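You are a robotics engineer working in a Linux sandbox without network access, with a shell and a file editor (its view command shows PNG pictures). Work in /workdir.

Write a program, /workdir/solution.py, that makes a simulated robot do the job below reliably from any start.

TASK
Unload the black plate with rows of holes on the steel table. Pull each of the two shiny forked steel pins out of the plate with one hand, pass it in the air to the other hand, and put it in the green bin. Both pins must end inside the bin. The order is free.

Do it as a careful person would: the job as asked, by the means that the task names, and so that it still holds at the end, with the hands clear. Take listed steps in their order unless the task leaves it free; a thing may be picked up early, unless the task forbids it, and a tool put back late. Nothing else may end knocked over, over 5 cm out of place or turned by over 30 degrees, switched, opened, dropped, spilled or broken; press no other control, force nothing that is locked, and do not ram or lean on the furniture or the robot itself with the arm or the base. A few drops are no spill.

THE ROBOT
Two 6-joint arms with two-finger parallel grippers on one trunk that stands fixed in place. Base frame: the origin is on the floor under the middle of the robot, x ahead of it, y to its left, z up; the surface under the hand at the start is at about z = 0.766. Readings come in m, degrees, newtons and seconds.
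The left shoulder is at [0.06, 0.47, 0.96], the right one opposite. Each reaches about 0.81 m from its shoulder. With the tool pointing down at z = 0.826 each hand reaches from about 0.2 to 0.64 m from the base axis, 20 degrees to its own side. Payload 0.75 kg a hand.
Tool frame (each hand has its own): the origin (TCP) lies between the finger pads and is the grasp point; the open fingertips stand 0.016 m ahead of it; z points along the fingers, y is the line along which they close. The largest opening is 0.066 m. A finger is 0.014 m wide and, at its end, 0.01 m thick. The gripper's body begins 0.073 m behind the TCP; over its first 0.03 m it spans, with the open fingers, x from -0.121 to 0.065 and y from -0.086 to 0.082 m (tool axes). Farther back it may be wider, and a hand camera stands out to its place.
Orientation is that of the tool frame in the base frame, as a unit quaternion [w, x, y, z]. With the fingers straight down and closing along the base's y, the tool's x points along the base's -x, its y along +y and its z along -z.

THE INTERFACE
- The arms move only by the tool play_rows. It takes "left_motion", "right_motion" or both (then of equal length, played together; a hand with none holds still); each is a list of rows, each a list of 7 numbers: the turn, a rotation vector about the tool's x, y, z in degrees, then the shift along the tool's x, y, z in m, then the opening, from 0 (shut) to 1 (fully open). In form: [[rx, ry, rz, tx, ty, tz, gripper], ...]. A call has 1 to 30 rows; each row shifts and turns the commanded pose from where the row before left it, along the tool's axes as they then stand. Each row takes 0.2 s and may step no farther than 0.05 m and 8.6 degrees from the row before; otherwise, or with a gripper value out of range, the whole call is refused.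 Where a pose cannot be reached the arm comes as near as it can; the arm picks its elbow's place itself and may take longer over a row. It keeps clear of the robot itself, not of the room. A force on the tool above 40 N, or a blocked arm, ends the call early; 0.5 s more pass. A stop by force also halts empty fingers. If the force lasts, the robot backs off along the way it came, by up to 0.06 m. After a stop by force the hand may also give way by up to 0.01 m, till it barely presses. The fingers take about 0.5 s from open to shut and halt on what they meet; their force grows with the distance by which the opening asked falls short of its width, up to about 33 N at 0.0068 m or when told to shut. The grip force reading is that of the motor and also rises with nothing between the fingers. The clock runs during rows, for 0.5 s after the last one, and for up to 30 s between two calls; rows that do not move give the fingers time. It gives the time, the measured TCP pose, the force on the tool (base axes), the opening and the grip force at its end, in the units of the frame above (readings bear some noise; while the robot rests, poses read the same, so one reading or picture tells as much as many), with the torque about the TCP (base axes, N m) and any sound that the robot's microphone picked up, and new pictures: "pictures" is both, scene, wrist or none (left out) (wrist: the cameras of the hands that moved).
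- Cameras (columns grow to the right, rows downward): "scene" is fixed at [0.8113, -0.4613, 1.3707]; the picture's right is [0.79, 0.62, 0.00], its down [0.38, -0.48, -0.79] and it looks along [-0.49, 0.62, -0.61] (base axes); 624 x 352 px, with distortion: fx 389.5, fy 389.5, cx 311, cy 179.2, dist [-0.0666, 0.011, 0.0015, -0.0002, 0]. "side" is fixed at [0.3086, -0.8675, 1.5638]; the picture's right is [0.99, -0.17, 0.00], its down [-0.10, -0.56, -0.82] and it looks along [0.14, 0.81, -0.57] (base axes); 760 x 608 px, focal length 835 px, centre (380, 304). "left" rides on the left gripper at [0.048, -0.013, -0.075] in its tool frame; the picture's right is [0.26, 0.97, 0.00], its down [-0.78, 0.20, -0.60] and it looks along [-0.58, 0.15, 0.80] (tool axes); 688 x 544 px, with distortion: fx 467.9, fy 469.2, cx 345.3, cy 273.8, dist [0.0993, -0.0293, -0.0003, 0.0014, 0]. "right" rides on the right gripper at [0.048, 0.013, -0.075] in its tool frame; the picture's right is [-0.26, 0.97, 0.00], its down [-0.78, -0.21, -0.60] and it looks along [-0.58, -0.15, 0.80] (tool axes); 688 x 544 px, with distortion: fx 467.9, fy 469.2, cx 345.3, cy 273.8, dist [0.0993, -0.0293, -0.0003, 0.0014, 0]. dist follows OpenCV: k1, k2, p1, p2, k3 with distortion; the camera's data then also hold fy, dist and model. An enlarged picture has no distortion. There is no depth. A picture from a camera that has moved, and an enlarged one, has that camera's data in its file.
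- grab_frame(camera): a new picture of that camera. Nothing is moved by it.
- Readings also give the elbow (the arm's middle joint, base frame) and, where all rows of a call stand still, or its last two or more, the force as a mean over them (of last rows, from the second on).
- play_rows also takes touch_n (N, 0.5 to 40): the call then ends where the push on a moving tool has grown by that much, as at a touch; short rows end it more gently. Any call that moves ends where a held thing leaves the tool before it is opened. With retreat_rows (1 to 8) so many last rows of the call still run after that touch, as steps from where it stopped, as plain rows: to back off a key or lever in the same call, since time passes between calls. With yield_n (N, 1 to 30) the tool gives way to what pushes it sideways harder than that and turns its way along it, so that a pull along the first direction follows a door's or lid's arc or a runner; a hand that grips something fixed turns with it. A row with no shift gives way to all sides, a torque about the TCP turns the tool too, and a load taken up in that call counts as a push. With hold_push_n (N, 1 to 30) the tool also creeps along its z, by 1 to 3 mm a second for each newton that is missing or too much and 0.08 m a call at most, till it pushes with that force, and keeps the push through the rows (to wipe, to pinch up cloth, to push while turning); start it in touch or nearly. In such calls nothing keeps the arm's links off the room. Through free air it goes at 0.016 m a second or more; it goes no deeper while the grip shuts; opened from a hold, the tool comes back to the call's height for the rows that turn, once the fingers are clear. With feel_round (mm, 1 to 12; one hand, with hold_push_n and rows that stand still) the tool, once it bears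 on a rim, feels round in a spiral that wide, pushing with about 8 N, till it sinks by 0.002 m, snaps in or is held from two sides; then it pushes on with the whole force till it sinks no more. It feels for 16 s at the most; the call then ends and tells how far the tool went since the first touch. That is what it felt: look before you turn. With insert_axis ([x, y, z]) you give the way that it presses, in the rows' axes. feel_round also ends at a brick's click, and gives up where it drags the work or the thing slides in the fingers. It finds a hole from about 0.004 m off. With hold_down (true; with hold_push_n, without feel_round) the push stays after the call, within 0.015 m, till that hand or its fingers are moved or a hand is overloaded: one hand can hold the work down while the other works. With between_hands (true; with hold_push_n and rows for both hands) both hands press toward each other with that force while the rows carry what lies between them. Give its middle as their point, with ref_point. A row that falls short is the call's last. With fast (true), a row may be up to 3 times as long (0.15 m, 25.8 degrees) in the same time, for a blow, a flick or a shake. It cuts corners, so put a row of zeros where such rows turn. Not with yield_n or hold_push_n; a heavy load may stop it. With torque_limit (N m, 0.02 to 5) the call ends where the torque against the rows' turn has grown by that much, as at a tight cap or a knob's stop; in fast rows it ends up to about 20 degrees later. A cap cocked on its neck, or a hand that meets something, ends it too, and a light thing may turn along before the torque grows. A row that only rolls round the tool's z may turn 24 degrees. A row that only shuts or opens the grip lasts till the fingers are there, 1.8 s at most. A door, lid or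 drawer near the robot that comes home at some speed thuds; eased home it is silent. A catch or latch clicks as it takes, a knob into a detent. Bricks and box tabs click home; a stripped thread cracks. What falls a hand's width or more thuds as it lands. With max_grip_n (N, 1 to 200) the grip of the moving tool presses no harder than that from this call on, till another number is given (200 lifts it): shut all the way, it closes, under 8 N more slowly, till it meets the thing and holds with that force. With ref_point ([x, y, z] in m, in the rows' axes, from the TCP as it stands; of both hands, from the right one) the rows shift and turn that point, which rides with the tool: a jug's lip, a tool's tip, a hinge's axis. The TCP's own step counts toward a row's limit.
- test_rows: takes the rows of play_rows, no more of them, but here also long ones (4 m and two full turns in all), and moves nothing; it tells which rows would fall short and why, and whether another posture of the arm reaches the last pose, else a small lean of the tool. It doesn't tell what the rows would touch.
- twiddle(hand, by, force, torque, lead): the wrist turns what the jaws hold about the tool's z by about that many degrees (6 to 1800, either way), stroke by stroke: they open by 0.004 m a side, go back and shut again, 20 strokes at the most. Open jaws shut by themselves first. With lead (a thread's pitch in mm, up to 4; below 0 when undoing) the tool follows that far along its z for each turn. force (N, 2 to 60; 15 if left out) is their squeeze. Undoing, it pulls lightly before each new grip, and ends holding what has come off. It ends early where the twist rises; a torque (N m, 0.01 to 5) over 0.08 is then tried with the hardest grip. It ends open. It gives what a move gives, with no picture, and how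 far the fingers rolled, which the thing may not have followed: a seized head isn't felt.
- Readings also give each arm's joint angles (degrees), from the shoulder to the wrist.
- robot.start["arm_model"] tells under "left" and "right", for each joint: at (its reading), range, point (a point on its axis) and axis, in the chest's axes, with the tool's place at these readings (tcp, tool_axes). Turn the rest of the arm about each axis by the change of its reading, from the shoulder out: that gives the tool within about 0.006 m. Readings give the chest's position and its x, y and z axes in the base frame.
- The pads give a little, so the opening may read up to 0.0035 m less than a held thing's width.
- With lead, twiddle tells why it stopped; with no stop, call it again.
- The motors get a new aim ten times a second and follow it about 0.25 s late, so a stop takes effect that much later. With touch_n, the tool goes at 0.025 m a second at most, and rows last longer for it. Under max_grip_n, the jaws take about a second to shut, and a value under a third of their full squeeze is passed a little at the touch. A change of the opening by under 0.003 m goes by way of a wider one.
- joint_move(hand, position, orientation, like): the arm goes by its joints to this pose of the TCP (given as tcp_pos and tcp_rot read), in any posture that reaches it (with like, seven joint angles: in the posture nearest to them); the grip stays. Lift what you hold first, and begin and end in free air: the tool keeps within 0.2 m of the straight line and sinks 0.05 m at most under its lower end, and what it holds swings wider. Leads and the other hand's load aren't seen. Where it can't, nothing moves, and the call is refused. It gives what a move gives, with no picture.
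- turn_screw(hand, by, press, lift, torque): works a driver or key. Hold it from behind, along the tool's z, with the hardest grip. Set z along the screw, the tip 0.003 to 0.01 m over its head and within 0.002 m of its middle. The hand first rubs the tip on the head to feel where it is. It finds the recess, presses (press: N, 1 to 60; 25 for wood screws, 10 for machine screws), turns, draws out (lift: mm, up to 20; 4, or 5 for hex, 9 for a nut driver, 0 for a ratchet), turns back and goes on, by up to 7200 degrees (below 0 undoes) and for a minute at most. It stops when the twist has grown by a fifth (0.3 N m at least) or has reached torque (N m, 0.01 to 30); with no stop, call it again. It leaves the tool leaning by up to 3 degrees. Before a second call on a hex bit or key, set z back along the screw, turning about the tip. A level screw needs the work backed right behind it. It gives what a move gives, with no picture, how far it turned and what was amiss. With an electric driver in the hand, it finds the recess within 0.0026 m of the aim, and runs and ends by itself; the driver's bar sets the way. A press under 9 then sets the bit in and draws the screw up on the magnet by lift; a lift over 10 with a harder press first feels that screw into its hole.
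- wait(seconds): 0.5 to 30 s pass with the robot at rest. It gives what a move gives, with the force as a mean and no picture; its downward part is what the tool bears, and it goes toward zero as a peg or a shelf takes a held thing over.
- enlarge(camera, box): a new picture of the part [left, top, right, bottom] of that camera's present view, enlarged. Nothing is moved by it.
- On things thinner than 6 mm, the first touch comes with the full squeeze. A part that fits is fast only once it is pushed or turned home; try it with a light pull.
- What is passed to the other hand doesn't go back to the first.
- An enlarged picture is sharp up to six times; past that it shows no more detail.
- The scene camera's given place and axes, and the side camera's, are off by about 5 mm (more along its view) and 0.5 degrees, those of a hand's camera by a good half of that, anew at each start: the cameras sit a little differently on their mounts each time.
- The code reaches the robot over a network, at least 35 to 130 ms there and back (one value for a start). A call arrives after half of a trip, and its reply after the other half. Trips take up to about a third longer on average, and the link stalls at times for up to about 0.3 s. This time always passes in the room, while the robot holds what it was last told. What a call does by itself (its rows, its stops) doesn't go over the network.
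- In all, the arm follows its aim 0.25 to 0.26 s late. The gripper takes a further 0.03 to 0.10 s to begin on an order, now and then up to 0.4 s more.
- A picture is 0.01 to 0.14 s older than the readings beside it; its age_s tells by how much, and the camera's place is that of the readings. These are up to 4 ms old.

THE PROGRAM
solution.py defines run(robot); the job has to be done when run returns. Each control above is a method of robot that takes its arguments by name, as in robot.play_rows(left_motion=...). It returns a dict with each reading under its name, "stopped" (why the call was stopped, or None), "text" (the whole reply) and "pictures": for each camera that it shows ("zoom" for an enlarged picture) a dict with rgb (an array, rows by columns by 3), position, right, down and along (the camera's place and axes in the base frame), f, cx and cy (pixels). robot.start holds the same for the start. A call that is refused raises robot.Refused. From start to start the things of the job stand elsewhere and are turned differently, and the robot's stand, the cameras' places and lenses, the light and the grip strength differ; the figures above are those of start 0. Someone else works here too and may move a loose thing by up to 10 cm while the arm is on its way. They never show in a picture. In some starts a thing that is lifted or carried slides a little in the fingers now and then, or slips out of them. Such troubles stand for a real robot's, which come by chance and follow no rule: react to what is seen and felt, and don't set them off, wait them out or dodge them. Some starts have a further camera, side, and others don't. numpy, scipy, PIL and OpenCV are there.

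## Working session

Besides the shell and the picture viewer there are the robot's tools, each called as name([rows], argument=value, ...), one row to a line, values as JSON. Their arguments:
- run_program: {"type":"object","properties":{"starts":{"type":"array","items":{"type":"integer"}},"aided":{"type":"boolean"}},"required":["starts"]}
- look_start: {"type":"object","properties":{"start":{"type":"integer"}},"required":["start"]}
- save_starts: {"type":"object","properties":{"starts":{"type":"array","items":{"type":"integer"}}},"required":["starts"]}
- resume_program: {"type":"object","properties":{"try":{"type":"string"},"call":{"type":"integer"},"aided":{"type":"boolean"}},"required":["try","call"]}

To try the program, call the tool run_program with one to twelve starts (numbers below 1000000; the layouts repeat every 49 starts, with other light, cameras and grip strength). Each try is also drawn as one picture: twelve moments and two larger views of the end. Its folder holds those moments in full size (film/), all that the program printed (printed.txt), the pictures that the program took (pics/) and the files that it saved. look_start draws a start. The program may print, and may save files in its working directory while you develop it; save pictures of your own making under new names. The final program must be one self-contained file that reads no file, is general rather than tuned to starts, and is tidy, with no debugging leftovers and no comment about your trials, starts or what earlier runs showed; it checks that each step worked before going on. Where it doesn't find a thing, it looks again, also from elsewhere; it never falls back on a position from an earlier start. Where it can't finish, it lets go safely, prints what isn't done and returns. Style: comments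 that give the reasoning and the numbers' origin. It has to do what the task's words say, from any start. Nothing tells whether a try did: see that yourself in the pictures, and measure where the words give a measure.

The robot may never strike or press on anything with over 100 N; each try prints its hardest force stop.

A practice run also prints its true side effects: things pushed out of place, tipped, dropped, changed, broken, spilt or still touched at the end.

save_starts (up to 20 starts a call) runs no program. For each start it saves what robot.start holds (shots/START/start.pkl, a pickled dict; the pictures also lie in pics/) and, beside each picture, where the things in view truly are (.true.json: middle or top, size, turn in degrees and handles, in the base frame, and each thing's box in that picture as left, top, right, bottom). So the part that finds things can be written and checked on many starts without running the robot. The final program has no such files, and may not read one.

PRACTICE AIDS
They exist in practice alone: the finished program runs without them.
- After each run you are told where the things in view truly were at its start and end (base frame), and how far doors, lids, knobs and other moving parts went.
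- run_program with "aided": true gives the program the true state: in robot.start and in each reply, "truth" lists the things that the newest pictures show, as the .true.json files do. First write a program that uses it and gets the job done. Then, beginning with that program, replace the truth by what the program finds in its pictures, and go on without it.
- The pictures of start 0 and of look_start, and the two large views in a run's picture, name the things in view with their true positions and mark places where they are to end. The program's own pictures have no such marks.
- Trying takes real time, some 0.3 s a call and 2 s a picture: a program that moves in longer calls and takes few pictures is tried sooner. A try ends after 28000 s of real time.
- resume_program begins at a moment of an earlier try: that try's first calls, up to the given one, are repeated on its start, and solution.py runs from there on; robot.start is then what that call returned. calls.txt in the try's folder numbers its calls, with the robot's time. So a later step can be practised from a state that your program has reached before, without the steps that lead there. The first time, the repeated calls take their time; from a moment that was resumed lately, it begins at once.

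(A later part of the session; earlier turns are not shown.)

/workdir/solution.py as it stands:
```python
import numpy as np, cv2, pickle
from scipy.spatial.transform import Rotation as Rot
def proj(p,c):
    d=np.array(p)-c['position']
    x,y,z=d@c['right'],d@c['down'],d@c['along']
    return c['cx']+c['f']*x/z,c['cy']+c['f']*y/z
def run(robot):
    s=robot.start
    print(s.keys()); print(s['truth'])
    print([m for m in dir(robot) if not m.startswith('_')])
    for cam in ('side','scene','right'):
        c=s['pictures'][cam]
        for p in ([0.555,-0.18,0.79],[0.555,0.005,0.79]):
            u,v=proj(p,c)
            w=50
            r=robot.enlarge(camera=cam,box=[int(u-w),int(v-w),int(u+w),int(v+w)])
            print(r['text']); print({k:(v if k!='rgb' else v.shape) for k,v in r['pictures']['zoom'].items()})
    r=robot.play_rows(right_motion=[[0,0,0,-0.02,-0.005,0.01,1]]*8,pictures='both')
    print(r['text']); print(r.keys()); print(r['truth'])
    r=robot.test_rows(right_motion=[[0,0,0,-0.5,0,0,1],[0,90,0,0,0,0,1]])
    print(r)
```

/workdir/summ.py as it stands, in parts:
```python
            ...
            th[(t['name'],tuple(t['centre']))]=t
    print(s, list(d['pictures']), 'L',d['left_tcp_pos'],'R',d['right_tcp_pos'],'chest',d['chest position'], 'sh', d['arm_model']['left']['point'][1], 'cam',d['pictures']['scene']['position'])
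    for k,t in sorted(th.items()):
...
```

View /workdir/runs/004_start0/pics/001_zoom.png

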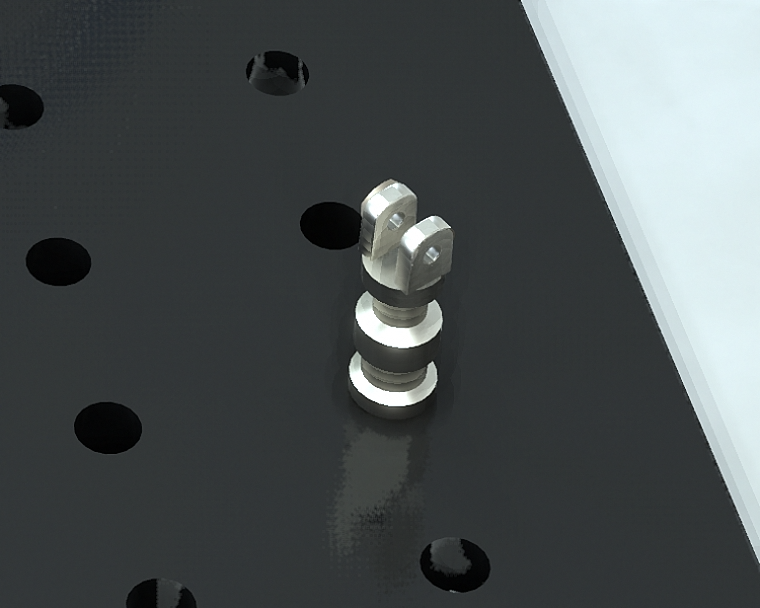

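View /workdir/runs/004_start0/film.png

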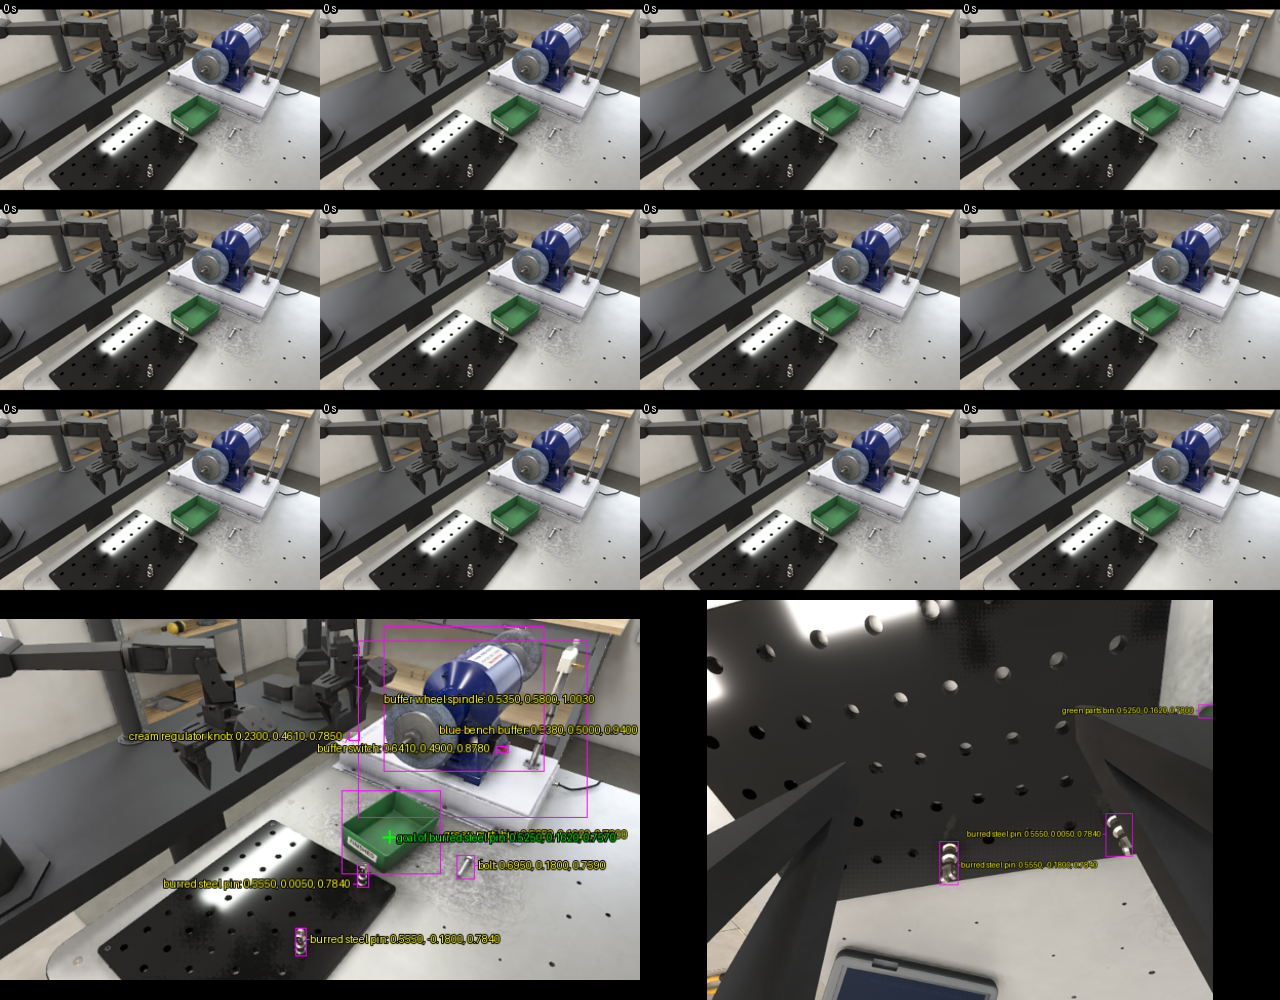

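```bash
cd /workdir; cat > dev.py <<'E'
import pickle, json, glob, numpy as np, cv2
def load(s): return pickle.load(open(f'/workdir/shots/{s}/start.pkl','rb'))
def truth(s):
    th={}
    for f in glob.glob(f'/workdir/shots/{s}/pics/*.true.json'):
        for t in json.load(open(f))['things']:
            th[(t['name'],tuple(t['centre']))]=t
    return [th[k] for k in sorted(th)]
def project(P,c):
    d=np.asarray(P,float)-c['position']
    x,y,z=d@c['right'],d@c['down'],d@c['along']
    x=x/z;y=y/z
    if 'dist' in c:
        k1,k2,p1,p2,k3=c['dist']; r2=x*x+y*y; g=1+k1*r2+k2*r2*r2+k3*r2**3
        x,y=x*g+2*p1*x*y+p2*(r2+2*x*x), y*g+p1*(r2+2*y*y)+2*p2*x*y
    return np.stack([c['cx']+c['f']*x,c['cy']+c.get('fy',c['f'])*y],-1)
def loadpic(path):
    c=json.load(open(path.replace('.png','.json')))
    c={k:(np.array(v,float) if isinstance(v,list) else v) for k,v in c.items()}
    c['rgb']=cv2.imread(path)[:,:,::-1].copy()
    return c
def ortho(c,x0,x1,y0,y1,z,res=0.001):
    X,Y=np.meshgrid(np.arange(x1,x0,-res),np.arange(y1,y0,-res),indexing='ij')
    uv=project(np.stack([X,Y,np.full_like(X,z)],-1),c).astype(np.float32)
    return cv2.remap(c['rgb'],uv[...,0],uv[...,1],cv2.INTER_LINEAR)
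def sheet(ims,cols,path='/workdir/tmp/m.png',sc=1.0,labels=None):
    ims=[cv2.resize(np.ascontiguousarray(i),None,fx=sc,fy=sc,interpolation=cv2.INTER_AREA) for i in ims]
    ims=[i if i.ndim==3 else np.dstack([i]*3) for i in ims]
    if labels:
        for i,l in zip(ims,labels): cv2.putText(i,str(l),(5,20),0,0.6,(255,0,0),2)
    H=max(i.shape[0] for i in ims);W=max(i.shape[1] for i in ims)
    ims=[cv2.copyMakeBorder(i,0,H-i.shape[0],0,W-i.shape[1],0) for i in ims]
    while len(ims)%cols: ims.append(np.zeros_like(ims[0]))
    cv2.imwrite(path,np.vstack([np.hstack(ims[i:i+cols]) for i in range(0,len(ims),cols)])[:,:,::-1])
E
python3 -c "
from dev import *
ims=[];lab=[]
for s in (3,10,18,22):
    d=load(s)
    for cam in ('scene','side'):
        ims.append(ortho(d['pictures'][cam],0.2,0.7,-0.5,0.1,0.766,0.00125)); lab.append(f'{s} {cam}')
sheet(ims,4,labels=lab)
"
```

```text
(no output)
```

View /workdir/tmp/m.png

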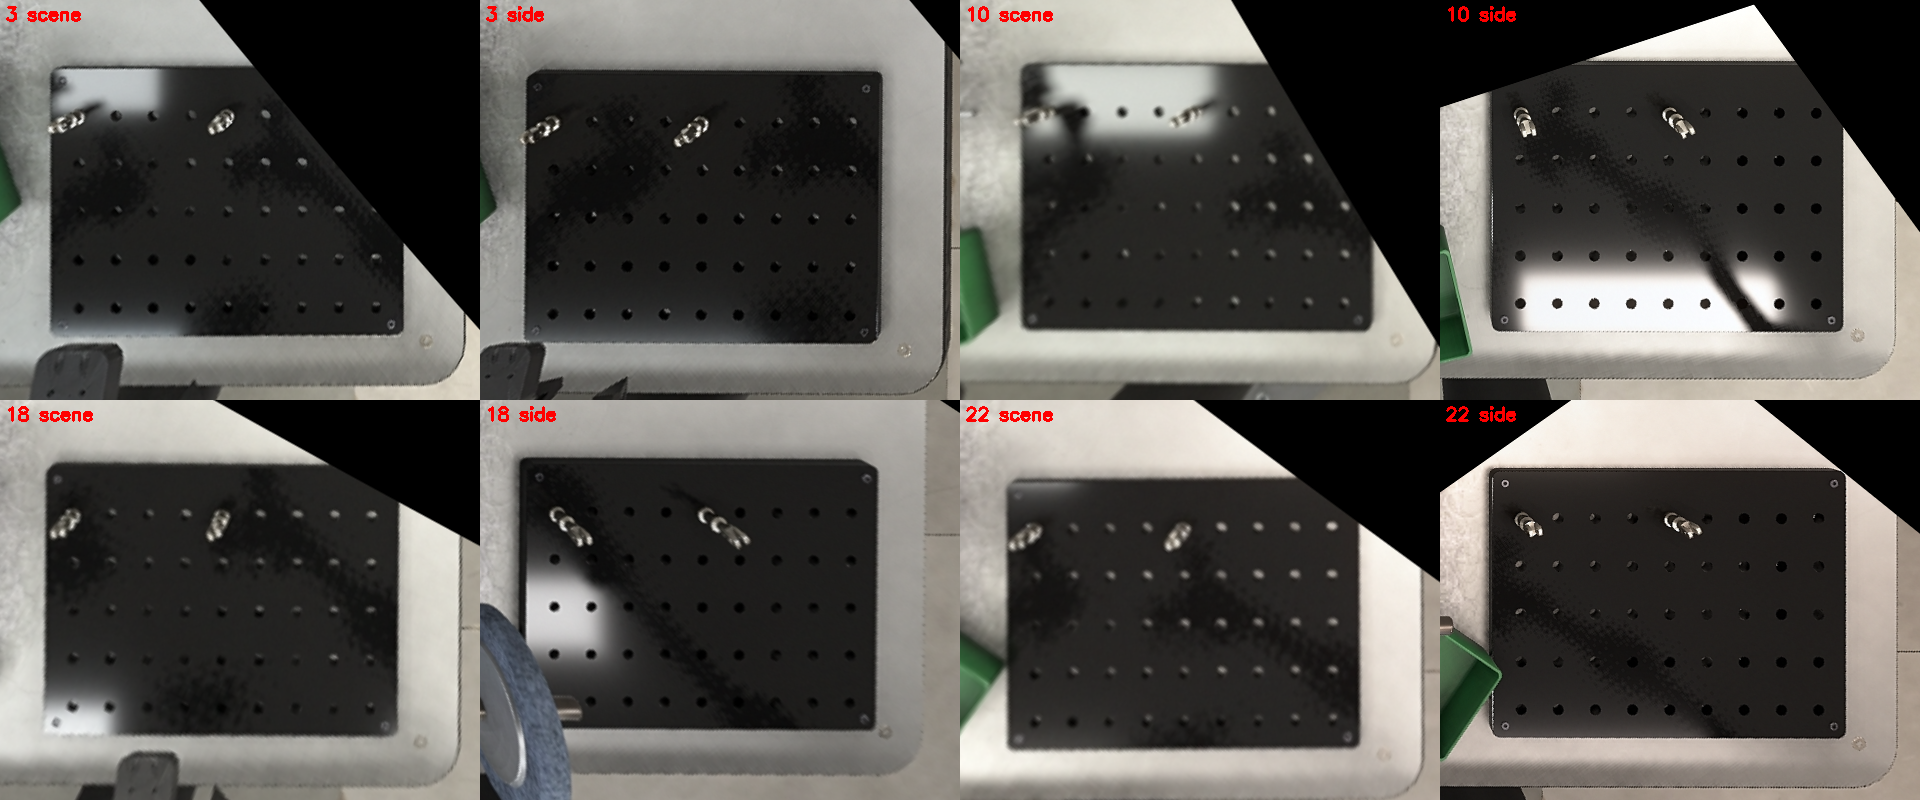

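```bash
cd /workdir; cat > plib.py <<'E'
import numpy as np, cv2, pickle
from scipy.spatial.transform import Rotation as Rot
def q2R(q): return Rot.from_quat([q[1],q[2],q[3],q[0]]).as_matrix()
def toolR(az,tilt,roll=0):
    a,t=np.radians(az),np.radians(tilt)
    z=np.array([np.sin(t)*np.cos(a),np.sin(t)*np.sin(a),-np.cos(t)])
    y=np.array([-np.sin(a),np.cos(a),0])
    return np.stack([np.cross(y,z),y,z],1)@Rot.from_euler('z',roll,degrees=True).as_matrix()
class P:
    def __init__(s,robot):
        s.r=robot; s.last=robot.start; s.log=[]
        s.cmd={h:(np.array(s.last[h+'_tcp_pos']),q2R(s.last[h+'_tcp_rot'])) for h in ('left','right')}
        s.g={'left':1,'right':1}
    def rows(s,h,p,R,g=None,step=0.03,n=None):
        p0,R0=s.cmd[h]; p=np.array(p,float)
        rv=Rot.from_matrix(R0.T@R).as_rotvec()
        n=n or max(1,int(np.ceil(max(np.linalg.norm(p-p0)/step,np.degrees(np.linalg.norm(rv))/7))))
        if g is not None: s.g[h]=g
        out=[]
        for i in range(n):
            Ri=R0@Rot.from_rotvec(rv*i/n).as_matrix()
            out.append([*map(float,np.degrees(rv/n)),*map(float,Ri.T@(p-p0)/n),s.g[h]])
        s.cmd[h]=(p,R)
        return out
    def go(s,h,p,R,g=None,pic=None,tag='',step=0.03,still=2,**kw):
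        rows=s.rows(h,p,R,g,step)+[[0,0,0,0,0,0,s.g[h]]]*still
        while rows:
            k=dict(kw); part,rows=rows[:30],rows[30:]
            if pic and not rows: k['pictures']=pic
            r=s.r.play_rows(**{h+'_motion':part},**k)
        s.note(r,h,tag); return r
    def note(s,r,h,tag):
        s.last=r
        p,R=s.cmd[h]
        e=np.array(r[h+'_tcp_pos'])-p; er=np.degrees(Rot.from_matrix(q2R(r[h+'_tcp_rot'])@R.T).as_rotvec())
        print(tag,h,'t',r['clock'],'pos',np.round(p,3),'err mm',np.round(e*1000,1),'deg',np.round(er,1),'F',r[h+'_wrist_force'],'gap',r[h+'_finger_gap'],r[h+'_grasp_force'],'q',r[h+'_joint angles'],r['stopped'])
        s.log.append(dict(tag=tag,hand=h,cmd=dict(s.cmd),r=r))
    def save(s): pickle.dump(dict(start=s.r.start,log=s.log),open('log.pkl','wb'))
E
cat > body.py <<'E'
def run(robot):
    s=P(robot)
    p0,R0=s.cmd['right']
    for i in range(3): r=s.go('right',p0,R0,tag='zero')
    print(r['text'])
    s.go('left',[0.25,0.25,1.0],toolR(-45,0),tag='park')
    s.go('right',[0.36,-0.2,0.95],toolR(30,0),pic='wrist',tag='look0')
    s.go('right',[0.42,-0.2,0.90],toolR(30,0),pic='wrist',tag='look1')
    pin=np.array([0.555,-0.18,0.808])
    for tilt in (0,30,45,60):
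        R=toolR(30,tilt)
        for d in (0.12,0.07,0.04):
            s.go('right',pin-d*R[:,2],R,pic='wrist',tag=f'pin t{tilt} d{d}')
        s.go('right',pin-0.1*R[:,2],R)
    s.go('right',[0.42,-0.15,0.90],toolR(44,30))
    pin=np.array([0.555,0.005,0.808])
    for tilt in (45,60):
        R=toolR(44,tilt)
        for d in (0.12,0.07,0.04):
            r=s.go('right',pin-d*R[:,2],R,pic='both' if d==0.04 else 'wrist',tag=f'pin2 t{tilt} d{d}')
        s.go('right',pin-0.1*R[:,2],R)
    print(r['text'])
    print(robot.test_rows(right_motion=[[0,0,0,0,0,0.15,1],[0,0,0,0,0,0.1,1]]))
    s.save()
E
cat plib.py body.py > solution.py
```

```text
(no output)
```

run_program(starts=[0], aided=true)

```text
start 0: the program ran to its end; ended at 48 s after 32 calls; force stops 0; side effects: none; picture: runs/005_start0/film.png
truly, at the start (base frame, m): burred steel pin middle [0.555, 0.005, 0.784], turned -80.0 degrees; green parts bin middle [0.525, 0.162, 0.78], turned -9.0 degrees; burred steel pin middle [0.555, -0.18, 0.784], turned -65.0 degrees; blue bench buffer middle [0.538, 0.5, 0.94], slid to 0.0 (shut 0.0, open 0.018); cream regulator knob middle [0.23, 0.461, 0.785], turned to 135.0 degrees (shut 0.0, open 270.0); bolt middle [0.695, 0.18, 0.759], turned -90.0 degrees; buffer switch middle [0.641, 0.49, 0.878], turned to 0.0 degrees (shut 0.0, open 45.0); buffer wheel spindle middle [0.535, 0.58, 1.003], turned to -0.0 degrees (shut 0.0, open 360.0)
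truly, at the end (base frame, m): burred steel pin middle [0.555, 0.005, 0.784], turned -80.0 degrees; green parts bin middle [0.525, 0.162, 0.78], turned -9.0 degrees; burred steel pin middle [0.555, -0.18, 0.784], turned -65.0 degrees; cream regulator knob middle [0.23, 0.461, 0.785], turned to 135.0 degrees (shut 0.0, open 270.0); bolt middle [0.695, 0.18, 0.759], turned -90.0 degrees; blue bench buffer middle [0.538, 0.5, 0.94], slid to 0.0 (shut 0.0, open 0.018); buffer wheel spindle middle [0.535, 0.58, 1.003], turned to -0.0 degrees (shut 0.0, open 360.0)
truly, parts that move: blue bench buffer slides from 0 (shut) to 18 (open) mm: 0 at the start, 0 to 0 on the way, 0 at the end; cream regulator knob turns from 0 (shut) to 270 (open) degrees: 135 at the start, 135 to 135 on the way, 135 at the end; buffer switch turns from 0 (shut) to 45 (open) degrees: 0 at the start, 0 to 0 on the way, 0 at the end; buffer wheel spindle turns from 0 (shut) to 360 (open) degrees: -0 at the start, -0 to -0 on the way, -0 at the end
1.3  0. ] F [11.6, 9.8, -8.8] gap 0.0658 0.1 q [43.3, 36.3, 0.0, 100.8, -2.9, -15.5, 2.6] None
clock: 46.8
left_tcp_pos: [0.2491, 0.2517, 0.9998]
left_tcp_rot: [0.0, 0.383, 0.924, -0.001]
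left_wrist_force: [2.2, -2.6, -1.0]
left_mean force: [2.21, -2.33, -0.69]
left_moment: [0.06, 0.01, -0.01]
left_finger_gap: 0.0659
left_grasp_force: 0.0
left_joint angles: [49.0, -11.9, 0.0, 114.6, 0.1, 77.3, 3.9]
left_elbow: [0.0564, 0.4728, 1.2696]
right_tcp_pos: [0.5308, -0.0215, 0.8309]
right_tcp_rot: [0.464, -0.326, 0.801, 0.191]
right_wrist_force: [-12.5, -10.0, 4.6]
right_mean force: [-11.3, -9.5, 4.56]
right_moment: [0.27, -0.23, -0.07]
right_finger_gap: 0.0658
right_grasp_force: 0.1
right_joint angles: [43.3, 44.8, 0.0, 87.1, -4.8, -12.2, 4.3]
right_elbow: [0.2445, -0.2964, 1.1297]
right joints allow a turn about the tool's z of: [170.0, -180.0]
chest position: [0.0, -0.0, 0.96]
chest axes: [[1.0, 0.0, 0.0], [0.0, 1.0, 0.0], [0.0, 0.0, 1.0]]
{'stopped': None, 'text': 'right hand would fall short: row 2 (row 2: joint 2 at its end (1 is at the shoulder); short by 0.082 m and 0.0 degrees; no clear posture reaches the last pose from here)', 'right hand would fall short': 'row 2 (row 2: joint 2 at its end (1 is at the shoulder); short by 0.082 m and 0.0 degrees; no clear posture reaches the last pose from here)', 'truth': [{'name': 'burred steel pin', 'centre': [0.555, 0.005, 0.784], 'size': [0.018, 0.018, 0.068], 'yaw': -80.0, 'tilt': 0, 'foot_top_z': [0.75, 0.818]}, {'name': 'green parts bin', 'centre': [0.525, 0.162, 0.78], 'size': [0.13, 0.19, 0.06], 'yaw': -9.0, 'tilt': 0, 'foot_top_z': [0.75, 0.81]}, {'name': 'burred steel pin', 'centre': [0.555, -0.18, 0.784], 'size': [0.018, 0.018, 0.068], 'yaw': -65.0, 'tilt': 0, 'foot_top_z': [0.75, 0.818]}, {'name': 'cream regulator knob', 'centre': [0.23, 0.461, 0.785], 'handles': [[0.224, 0.461, 0.785]], 'moves': 'turns', 'axis': [1.0, 0.0, 0.0], 'pivot': [0.25, 0.461, 0.785], 'now': 135.0, 'shut_open': [0.0, 270.0]}, {'name':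 'bolt', 'centre': [0.695, 0.18, 0.759], 'size': [0.058, 0.02, 0.017], 'yaw': -90.0, 'tilt': 0, 'foot_top_z': [0.75, 0.767]}, {'name': 'blue bench buffer', 'centre': [0.538, 0.5, 0.94], 'moves': 'slides', 'axis': [-1.0, 0.0, 0.0], 'now': 0.0, 'shut_open': [0.0, 0.018]}, {'name': 'buffer wheel spindle', 'centre': [0.535, 0.58, 1.003], 'handles': [[0.535, 0.812, 1.071]], 'moves': 'turns', 'axis': [0.0, 1.0, 0.0], 'pivot': [0.535, 0.502, 1.003], 'now': -0.0, 'shut_open': [0.0, 360.0]}], 'pictures': {}}
```

```bash
cd /workdir; ls runs/005_start0 runs/005_start0/pics | tr '\n' ' '; grep -E "^(zero|park|look|pin| right)" runs/005_start0/printed.txt | cut -c1-220; python3 -c "
from dev import *
L=pickle.load(open('runs/005_start0/log.pkl','rb'))
e=[x for x in L['log'] if 'right' in x['r']['pictures']]
sheet([x['r']['pictures']['right']['rgb'] for x in e],5,sc=0.56,labels=[x['tag'] for x in e])
"
```

```text
runs/005_start0: calls.txt film film.png log.pkl pics printed.txt solution.py  runs/005_start0/pics: 000_left.json 000_left.png 000_right.json 000_right.png 000_scene.json 000_scene.png 000_side.json 000_side.png 006_right.json 006_right.png 007_right.json 007_right.png 008_right.json 008_right.png 010_right.json 010_right.png 011_right.json 011_right.png 013_right.json 013_right.png 015_right.json 015_right.png 016_right.json 016_right.png 018_right.json 018_right.png 020_right.json 020_right.png 021_right.json 021_right.png 023_right.json 023_right.png 025_right.json 025_right.png 026_right.json 026_right.png 030_right.json 030_right.png 031_right.json 031_right.png 032_right.json 032_right.png 032_scene.json 032_scene.png 034_right.json 034_right.png 035_right.json 035_right.png 036_right.json 036_right.png 036_scene.json 036_scene.png zero right t 1.3 pos [ 0.336 -0.111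  0.996] err mm [-0.1  0.2  0.1] deg [ 0.1  0.  -0. ] F [-4.4, -5.0, -2.7] gap 0.0658 0.1 q [52.4, 19.6, 0.0, 75.6, 0.1, 85.5, 52.4] None
zero right t 2.5 pos [ 0.336 -0.111  0.996] err mm [0.  0.2 0.2] deg [ 0.1  0.  -0. ] F [-4.3, -4.2, -3.3] gap 0.0658 0.1 q [52.4, 19.6, 0.0, 75.6, 0.1, 85.5, 52.4] None
zero right t 3.7 pos [ 0.336 -0.111  0.996] err mm [0.  0.2 0.2] deg [ 0.1  0.  -0. ] F [-3.4, -3.5, -2.8] gap 0.0658 0.1 q [52.4, 19.6, 0.0, 75.6, 0.1, 85.5, 52.4] None
park left t 6.1 pos [0.25 0.25 1.  ] err mm [ 0.9  0.9 -0.5] deg [0.2 0.3 0.1] F [9.5, -10.8, 5.1] gap 0.0659 0.0 q [48.9, -11.3, 0.0, 114.1, 0.0, 77.6, 4.0] None
look0 right t 8.1 pos [ 0.36 -0.2   0.95] err mm [-2.   1.  -6.5] deg [-0.6  0.8 -0.1] F [11.9, 11.1, 0.7] gap 0.0658 0.1 q [42.2, 12.3, 0.0, 96.6, 0.1, 72.1, 12.2] None
look1 right t 9.7 pos [ 0.42 -0.2   0.9 ] err mm [-3.2 -1.2  3.6] deg [ 0.3 -0.1 -0.1] F [-11.9, -7.8, 0.9] gap 0.0658 0.1 q [36.9, 22.1, 0.0, 89.9, 0.2, 67.8, 6.8] None
pin t0 d0.12 right t 11.8 pos [ 0.555 -0.18   0.928] err mm [-0.3  1.8 -0.6] deg [ 0.4 -0.2 -0.2] F [-25.6, -14.0, -5.2] gap 0.0658 0.1 q [30.4, 52.9, 0.0, 30.7, 0.3, 96.1, 0.6] None
pin t0 d0.07 right t 13.2 pos [ 0.555 -0.18   0.878] err mm [-1.3  1.2 -6.6] deg [-0.   0.6 -0.3] F [13.4, 9.1, 3.2] gap 0.0658 0.1 q [30.4, 53.1, 0.0, 41.1, 0.4, 86.4, 0.6] None
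pin t0 d0.04 right t 14.7 pos [ 0.555 -0.18   0.848] err mm [-0.6  1.5  2.8] deg [ 0.5 -0.1 -0.2] F [6.5, 4.2, 4.0] gap 0.0658 0.1 q [30.4, 53.1, 0.0, 45.0, 0.4, 81.6, 0.5] None
 right t 16.1 pos [ 0.555 -0.18   0.908] err mm [-0.5 -0.5 -5.6] deg [ 0.   0.7 -0.2] F [-11.3, -6.8, -4.8] gap 0.0658 0.0 q [30.2, 53.0, 0.0, 35.3, 0.4, 92.4, 0.4] None
pin t30 d0.12 right t 18.1 pos [ 0.503 -0.21   0.912] err mm [ -0.1  -0.7 -12.3] deg [-0.3  1.5 -0.2] F [14.3, 8.1, -1.6] gap 0.0658 0.2 q [30.3, 19.6, 0.0, 99.8, 0.2, 32.1, 0.5] None
pin t30 d0.07 right t 19.6 pos [ 0.525 -0.197  0.869] err mm [-2.4 -1.8  2.7] deg [ 0.2  0.3 -0.3] F [-12.0, -6.2, 2.4] gap 0.0658 0.0 q [30.4, 25.6, 0.0, 96.8, 0.1, 27.9, 0.6] None
pin t30 d0.04 right t 21.0 pos [ 0.538 -0.19   0.843] err mm [-1.2 -0.8  3.5] deg [ 0.2  0.3 -0.3] F [-10.9, -7.6, 3.0] gap 0.0658 0.1 q [30.3, 30.7, 0.0, 93.3, 0.1, 26.2, 0.6] None
 right t 22.6 pos [ 0.512 -0.205  0.895] err mm [ -0.2   1.  -12.1] deg [-0.1  1.2 -0.2] F [12.5, 7.5, -5.4] gap 0.0658 0.0 q [30.5, 22.8, 0.0, 98.5, 0.1, 29.9, 0.7] None
pin t45 d0.12 right t 24.2 pos [ 0.482 -0.222  0.893] err mm [  0.5  -1.1 -10.9] deg [-0.2  1.2 -0.2] F [12.4, 7.1, -5.3] gap 0.0658 0.0 q [30.3, 14.9, 0.0, 119.1, -0.9, 2.3, 1.5] None
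pin t45 d0.07 right t 25.6 pos [ 0.512 -0.205  0.857] err mm [-3.7 -2.5  2.1] deg [ 0.5  0.2 -0.2] F [-8.5, -5.1, 4.0] gap 0.0658 0.0 q [30.4, 22.2, 0.0, 113.3, -0.3, -0.5, 1.0] None
pin t45 d0.04 right t 27.1 pos [ 0.531 -0.194  0.836] err mm [-2.2 -0.2  2.5] deg [ 0.4  0.2 -0.2] F [-9.9, -5.2, 4.4] gap 0.0658 0.1 q [30.5, 28.2, 0.0, 107.9, 4.8, -1.0, -4.0] None
 right t 28.7 pos [ 0.494 -0.215  0.879] err mm [-1.1 -0.  -9. ] deg [ 0.   1.  -0.1] F [11.1, 6.0, -7.3] gap 0.0658 0.1 q [30.5, 18.4, 0.0, 116.7, 3.2, 0.7, -2.6] None
pin t60 d0.12 right t 30.3 pos [ 0.465 -0.232  0.868] err mm [0.5 1.4 0.7] deg [ 0.2  0.1 -0. ] F [5.4, 2.6, 2.9] gap 0.0658 0.1 q [30.9, 17.5, 0.0, 132.3, 1.5, -29.8, -0.7] None
pin t60 d0.07 right t 31.8 pos [ 0.503 -0.21   0.843] err mm [-1.3  1.4  4.6] deg [ 0.4 -0.2  0. ] F [-10.2, -3.7, 5.6] gap 0.0658 0.1 q [30.8, 25.9, 0.0, 123.1, 1.2, -29.3, -0.5] None
pin t60 d0.04 right t 33.0 pos [ 0.525 -0.197  0.828] err mm [-0.7  1.5  3. ] deg [ 0.3 -0.1  0.1] F [-11.3, -5.4, 4.2] gap 0.0658 0.1 q [30.7, 31.4, 0.0, 116.7, 0.8, -28.2, -0.3] None
 right t 34.4 pos [ 0.48  -0.223  0.858] err mm [-2.5  0.4 -9.4] deg [-0.2  1.3 -0.2] F [9.4, 5.2, -9.2] gap 0.0658 0.0 q [30.9, 22.4, 0.0, 128.6, 1.1, -29.8, -0.1] None
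 right t 36.4 pos [ 0.42 -0.15  0.9 ] err mm [-1.8 -0.9 -6.7] deg [-0.4  0.8 -0.2] F [-3.0, -2.9, -6.5] gap 0.0658 0.1 q [41.1, 14.7, 0.0, 109.3, 3.4, 27.0, -5.3] None
pin2 t45 d0.12 right t 38.4 pos [ 0.494 -0.054  0.893] err mm [-1.  -0.9  3.3] deg [-0.2  0.4 -0. ] F [-9.4, -10.3, 3.1] gap 0.0658 0.1 q [43.7, 29.9, 0.0, 90.5, 0.9, 15.0, -1.0] None
pin2 t45 d0.07 right t 39.8 pos [ 0.519 -0.029  0.857] err mm [-0.2 -0.8  4.7] deg [ 0.1  0.1 -0.1] F [-12.7, -11.5, 2.8] gap 0.0658 0.0 q [43.7, 39.3, 0.0, 81.0, 1.1, 14.9, -1.2] None
pin2 t45 d0.04 right t 41.0 pos [ 0.535 -0.015  0.836] err mm [ 0.1 -0.8  2.8] deg [ 0.1  0.1 -0.1] F [-13.2, -13.4, 3.4] gap 0.0658 0.1 q [43.7, 45.3, 0.0, 74.2, 1.0, 15.5, -1.0] None
 right t 42.5 pos [ 0.504 -0.044  0.879] err mm [ -1.7  -0.4 -17.3] deg [-1.2  1.5  0. ] F [13.1, 14.0, -5.7] gap 0.0658 0.0 q [43.7, 35.9, 0.0, 86.5, 1.8, 14.6, -1.9] None
pin2 t60 d0.12 right t 44.1 pos [ 0.48  -0.067  0.868] err mm [ -2.    0.1 -13.2] deg [-0.9  1.2  0.4] F [10.2, 11.3, -8.2] gap 0.0658 0.0 q [43.7, 32.1, 0.0, 105.9, -2.3, -16.5, 2.0] None
pin2 t60 d0.07 right t 45.5 pos [ 0.511 -0.037  0.843] err mm [1.5 1.4 4.6] deg [ 0.3 -0.1  0.5] F [-11.7, -9.2, 4.1] gap 0.0658 0.0 q [43.5, 39.5, 0.0, 94.1, -3.5, -13.9, 3.0] None
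pin2 t60 d0.04 right t 46.8 pos [ 0.53  -0.019  0.828] err mm [ 0.7 -2.4  2.9] deg [ 0.3 -0.   0.4] F [-12.5, -10.0, 4.6] gap 0.0658 0.1 q [43.3, 44.8, 0.0, 87.1, -4.8, -12.2, 4.3] None
 right t 48.2 pos [ 0.493 -0.055  0.858] err mm [  1.7  -1.  -16. ] deg [-0.9  1.3  0. ] F [11.6, 9.8, -8.8] gap 0.0658 0.1 q [43.3, 36.3, 0.0, 100.8, -2.9, -15.5, 2.6] None
```

View /workdir/tmp/m.png

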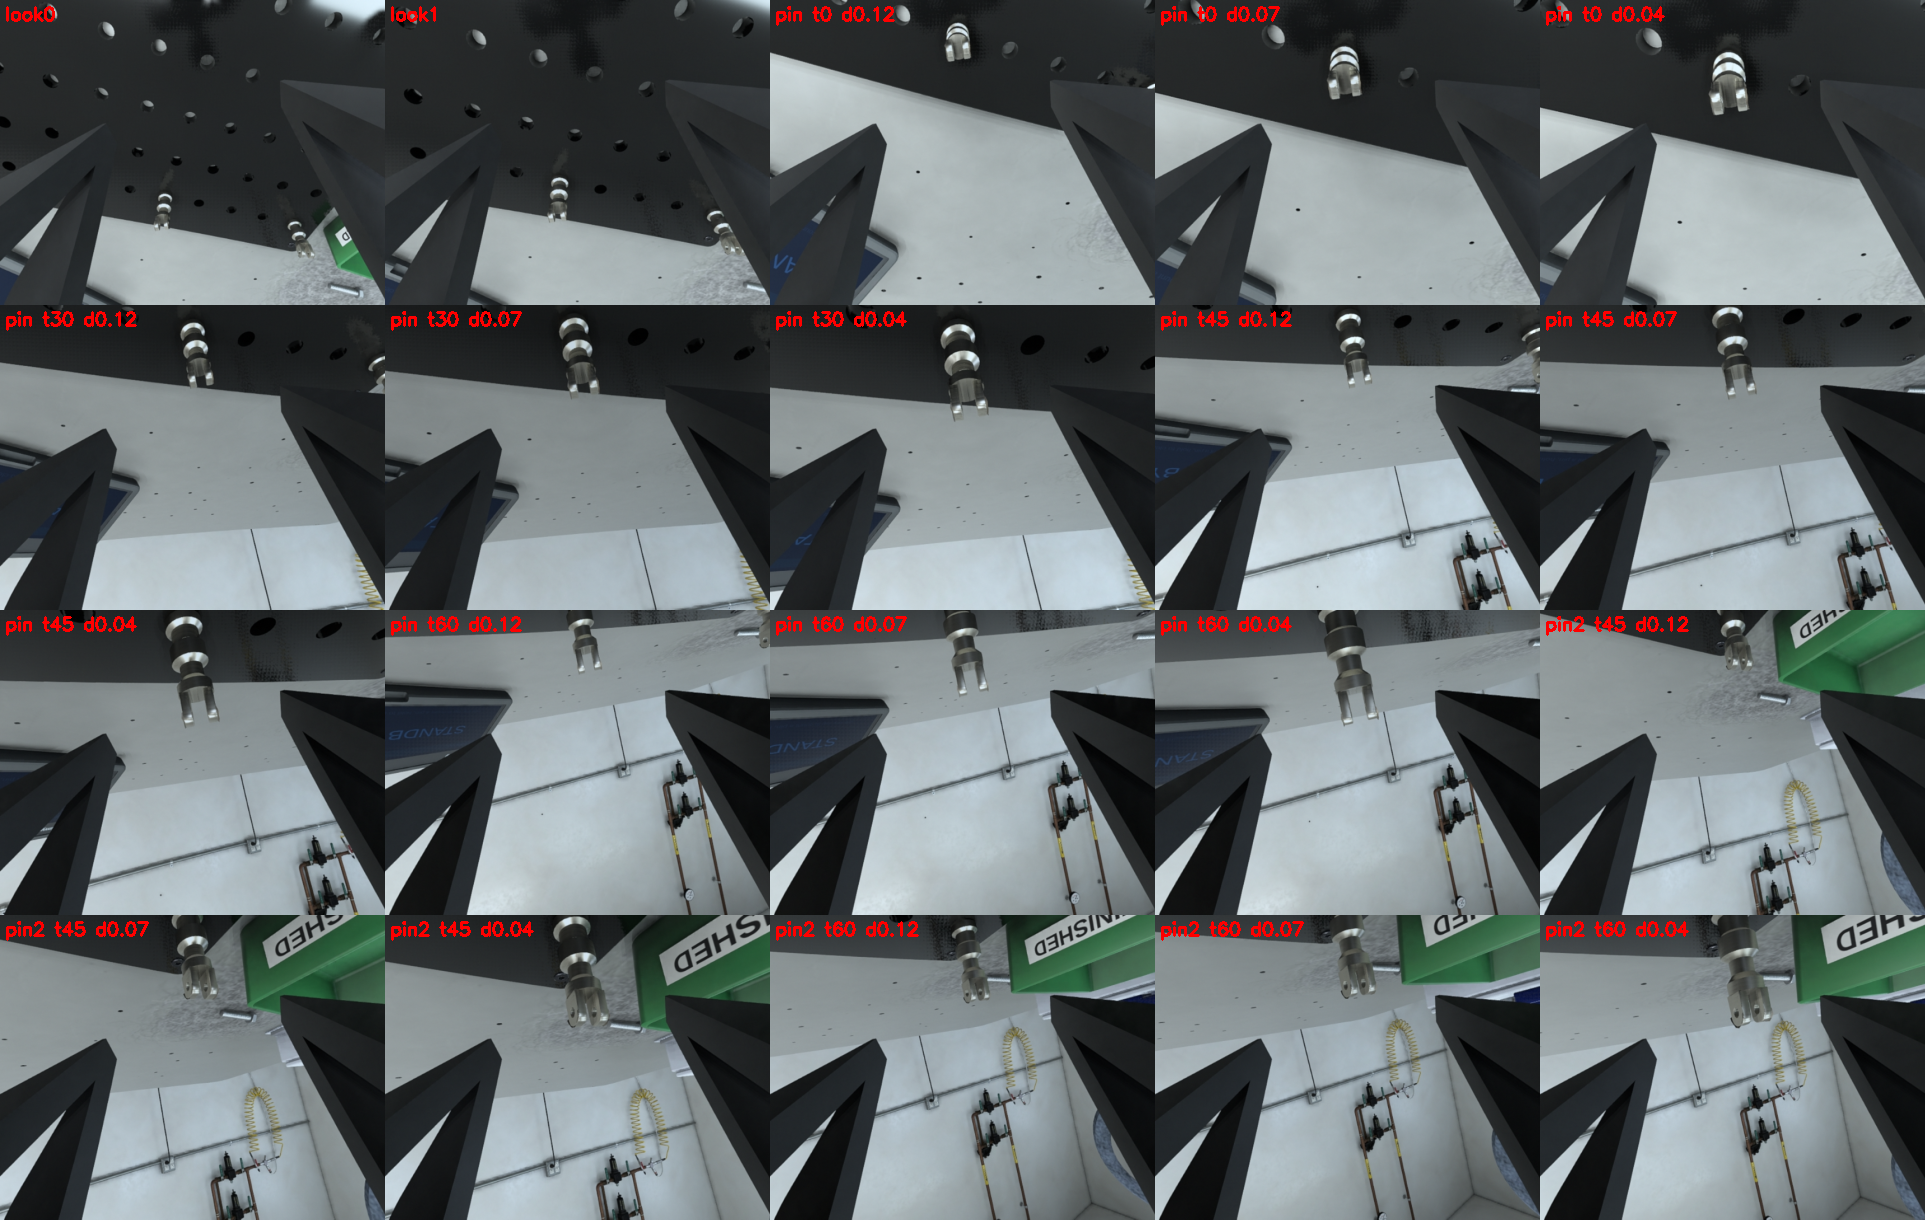

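```bash
cd /workdir; python3 -c "
from dev import *
L=pickle.load(open('runs/005_start0/log.pkl','rb'))
e={x['tag']:x for x in L['log'] if 'right' in x['r']['pictures']}
ims=[]
for t in ('pin t30 d0.04','pin t45 d0.04','pin t60 d0.04','pin2 t45 d0.04'):
    c=e[t]['r']['pictures']['right']
    im=cv2.resize(c['rgb'],None,fx=3,fy=3,interpolation=cv2.INTER_CUBIC)
    y=-0.18 if 'pin2' not in t else 0.005
    for z in (0.766,0.776,0.786,0.796,0.806,0.818):
        u,v=project([0.555,y,z],c); cv2.circle(im,(int(u*3),int(v*3)),4,(255,0,0),-1)
    ims.append(im[0:720,800:1250])
sheet(ims,4)
"
```

```text
(no output)
```

View /workdir/tmp/m.png

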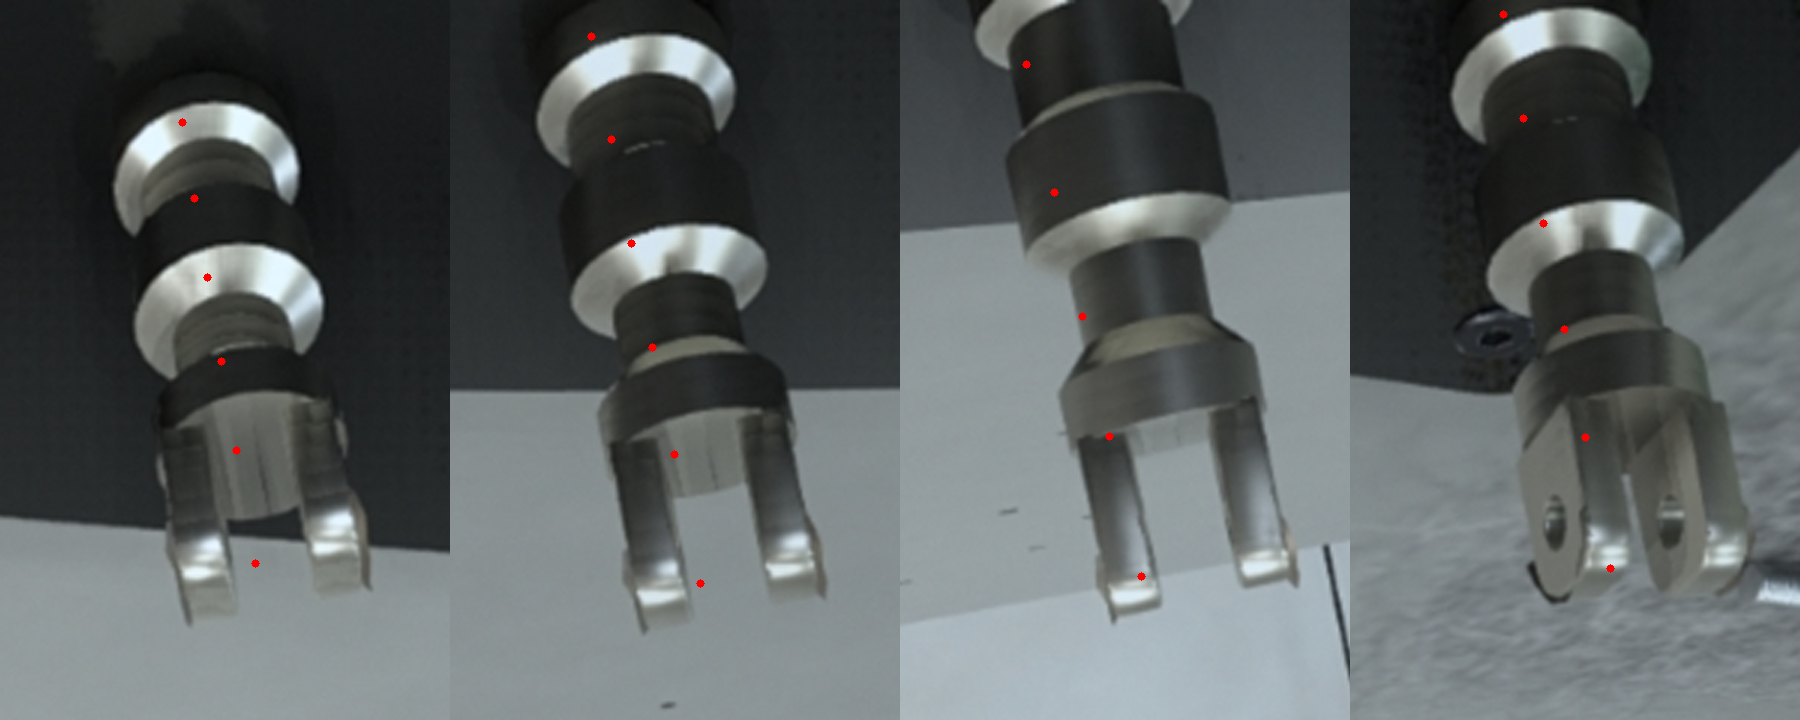

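View /workdir/runs/005_start0/film.png

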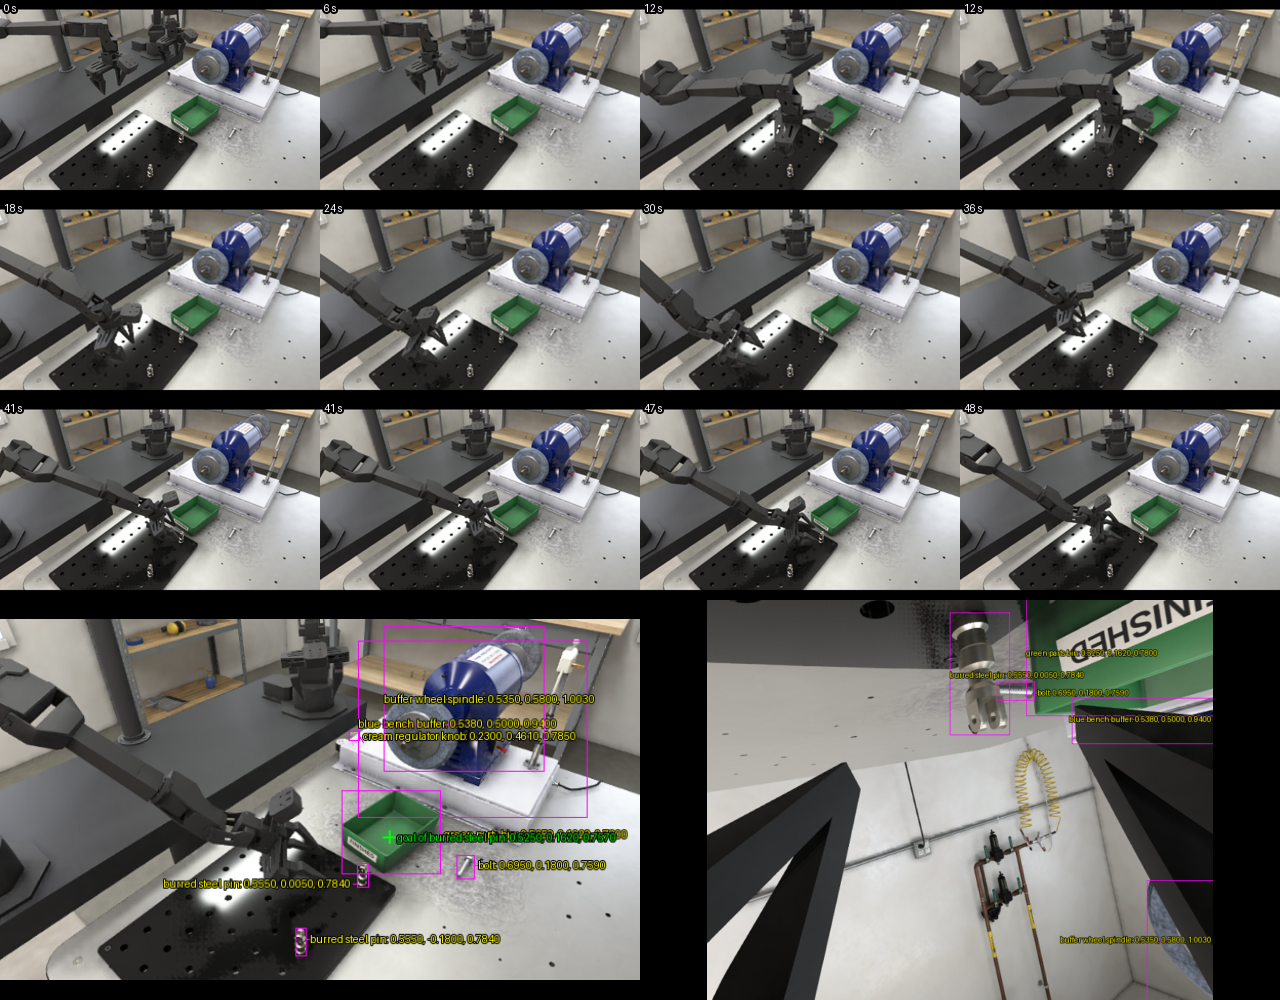

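```bash
cd /workdir; cat >> plib.py <<'E'
SH={'left':np.array([0.06,0.47,0.96]),'right':np.array([0.06,-0.47,0.96])}
def azim(h,p): return np.degrees(np.arctan2(p[1]-SH[h][1],p[0]-SH[h][0]))
def planar(h,p,tilt,roll=0): return toolR(azim(h,p),tilt,roll)
def pins(r): return [t for t in r['truth'] if 'pin' in t['name']]
def proj(p,c):
    d=np.array(p)-c['position']
    x,y,z=d@c['right'],d@c['down'],d@c['along']
    return c['cx']+c['f']*x/z,c['cy']+c['f']*y/z
def zoom(s,cam,p,w,tag):
    c=s.r.start['pictures'][cam]; u,v=proj(p,c); H,W=c['rgb'].shape[:2]
    r=s.r.enlarge(camera=cam,box=[int(max(0,u-w)),int(max(0,v-w)),int(min(W,u+w)),int(min(H,v+w))])
    s.log.append(dict(tag=tag,r=r))
def approach(s,h,goal,R,ds,pic=None,tag=''):
    off=np.zeros(3)
    for d in ds:
        t=goal-d*R[:,2]
        r=s.go(h,t+off,R,pic=pic,tag=f'{tag} d{d}',step=0.015)
        off=s.cmd[h][0]-np.array(r[h+'_tcp_pos'])
    return r
E
cat > body.py <<'E'
def run(robot):
    s=P(robot)
    pl=np.array([0.25,0.2,1.0])
    s.go('left',pl,planar('left',pl,0),tag='park')
    pin=np.array([0.555,0.005,0.808])
    R=planar('right',pin,55)
    p=np.array([0.42,-0.15,0.93]); s.go('right',p,planar('right',p,10))
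    s.go('right',pin-0.12*R[:,2]+[0,0,0.02],R)
    r=approach(s,'right',pin,R,(0.08,0.04,0.0),tag='pin')
    r=s.go('right',*s.cmd['right'],g=0,still=0,pic='wrist',tag='close'); print(pins(r))
    zoom(s,'side',pin+[0,0,0.03],110,'z grasp')
    p=s.cmd['right'][0]
    r=s.go('right',p+[0,0,0.06],R,step=0.006,pic='wrist',tag='lift'); print(pins(r))
    H=np.array([0.38,-0.06,0.94])
    r=s.go('right',H,planar('right',H,55),pic='wrist',tag='carry'); print(pins(r))
    Hr=np.array(r['right_tcp_pos'])
    zoom(s,'side',Hr,60,'z pin')
    G=Hr+[0,0,-0.042]
    RL=planar('left',G,90)
    p=np.array([0.27,0.13,0.98]); s.go('left',p,planar('left',p,40))
    s.go('left',G-0.12*RL[:,2]+[0,0,0.02],RL)
    r=approach(s,'left',G,RL,(0.08,0.04,0.0),pic='wrist',tag='take'); print(pins(r))
    r=robot.grab_frame(camera='right'); s.log.append(dict(tag='right view',r=r))
    zoom(s,'side',Hr,140,'z meet'); zoom(s,'scene',Hr,100,'z meet')
    r=s.go('left',*s.cmd['left'],g=0,still=0,pic='wrist',tag='lclose'); print(pins(r))
    r=s.go('right',*s.cmd['right'],g=0.7,still=0,pic='wrist',tag='ropen'); print(pins(r))
    p,R=s.cmd['right']
    r=s.go('right',p-0.1*R[:,2],R,tag='rback',pic='wrist'); print(pins(r))
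    B=np.array([0.49,0.13,0.79])
    p=np.array([0.38,0.03,0.92]); r=s.go('left',p,planar('left',p,30),pic='wrist',tag='l1'); print(pins(r))
    p=np.array([0.4,0.05,0.9]); r=s.go('left',p,planar('left',p,10),pic='both',tag='l2'); print(pins(r))
    s.save()
E
cat plib.py body.py > solution.py
```

```text
(no output)
```

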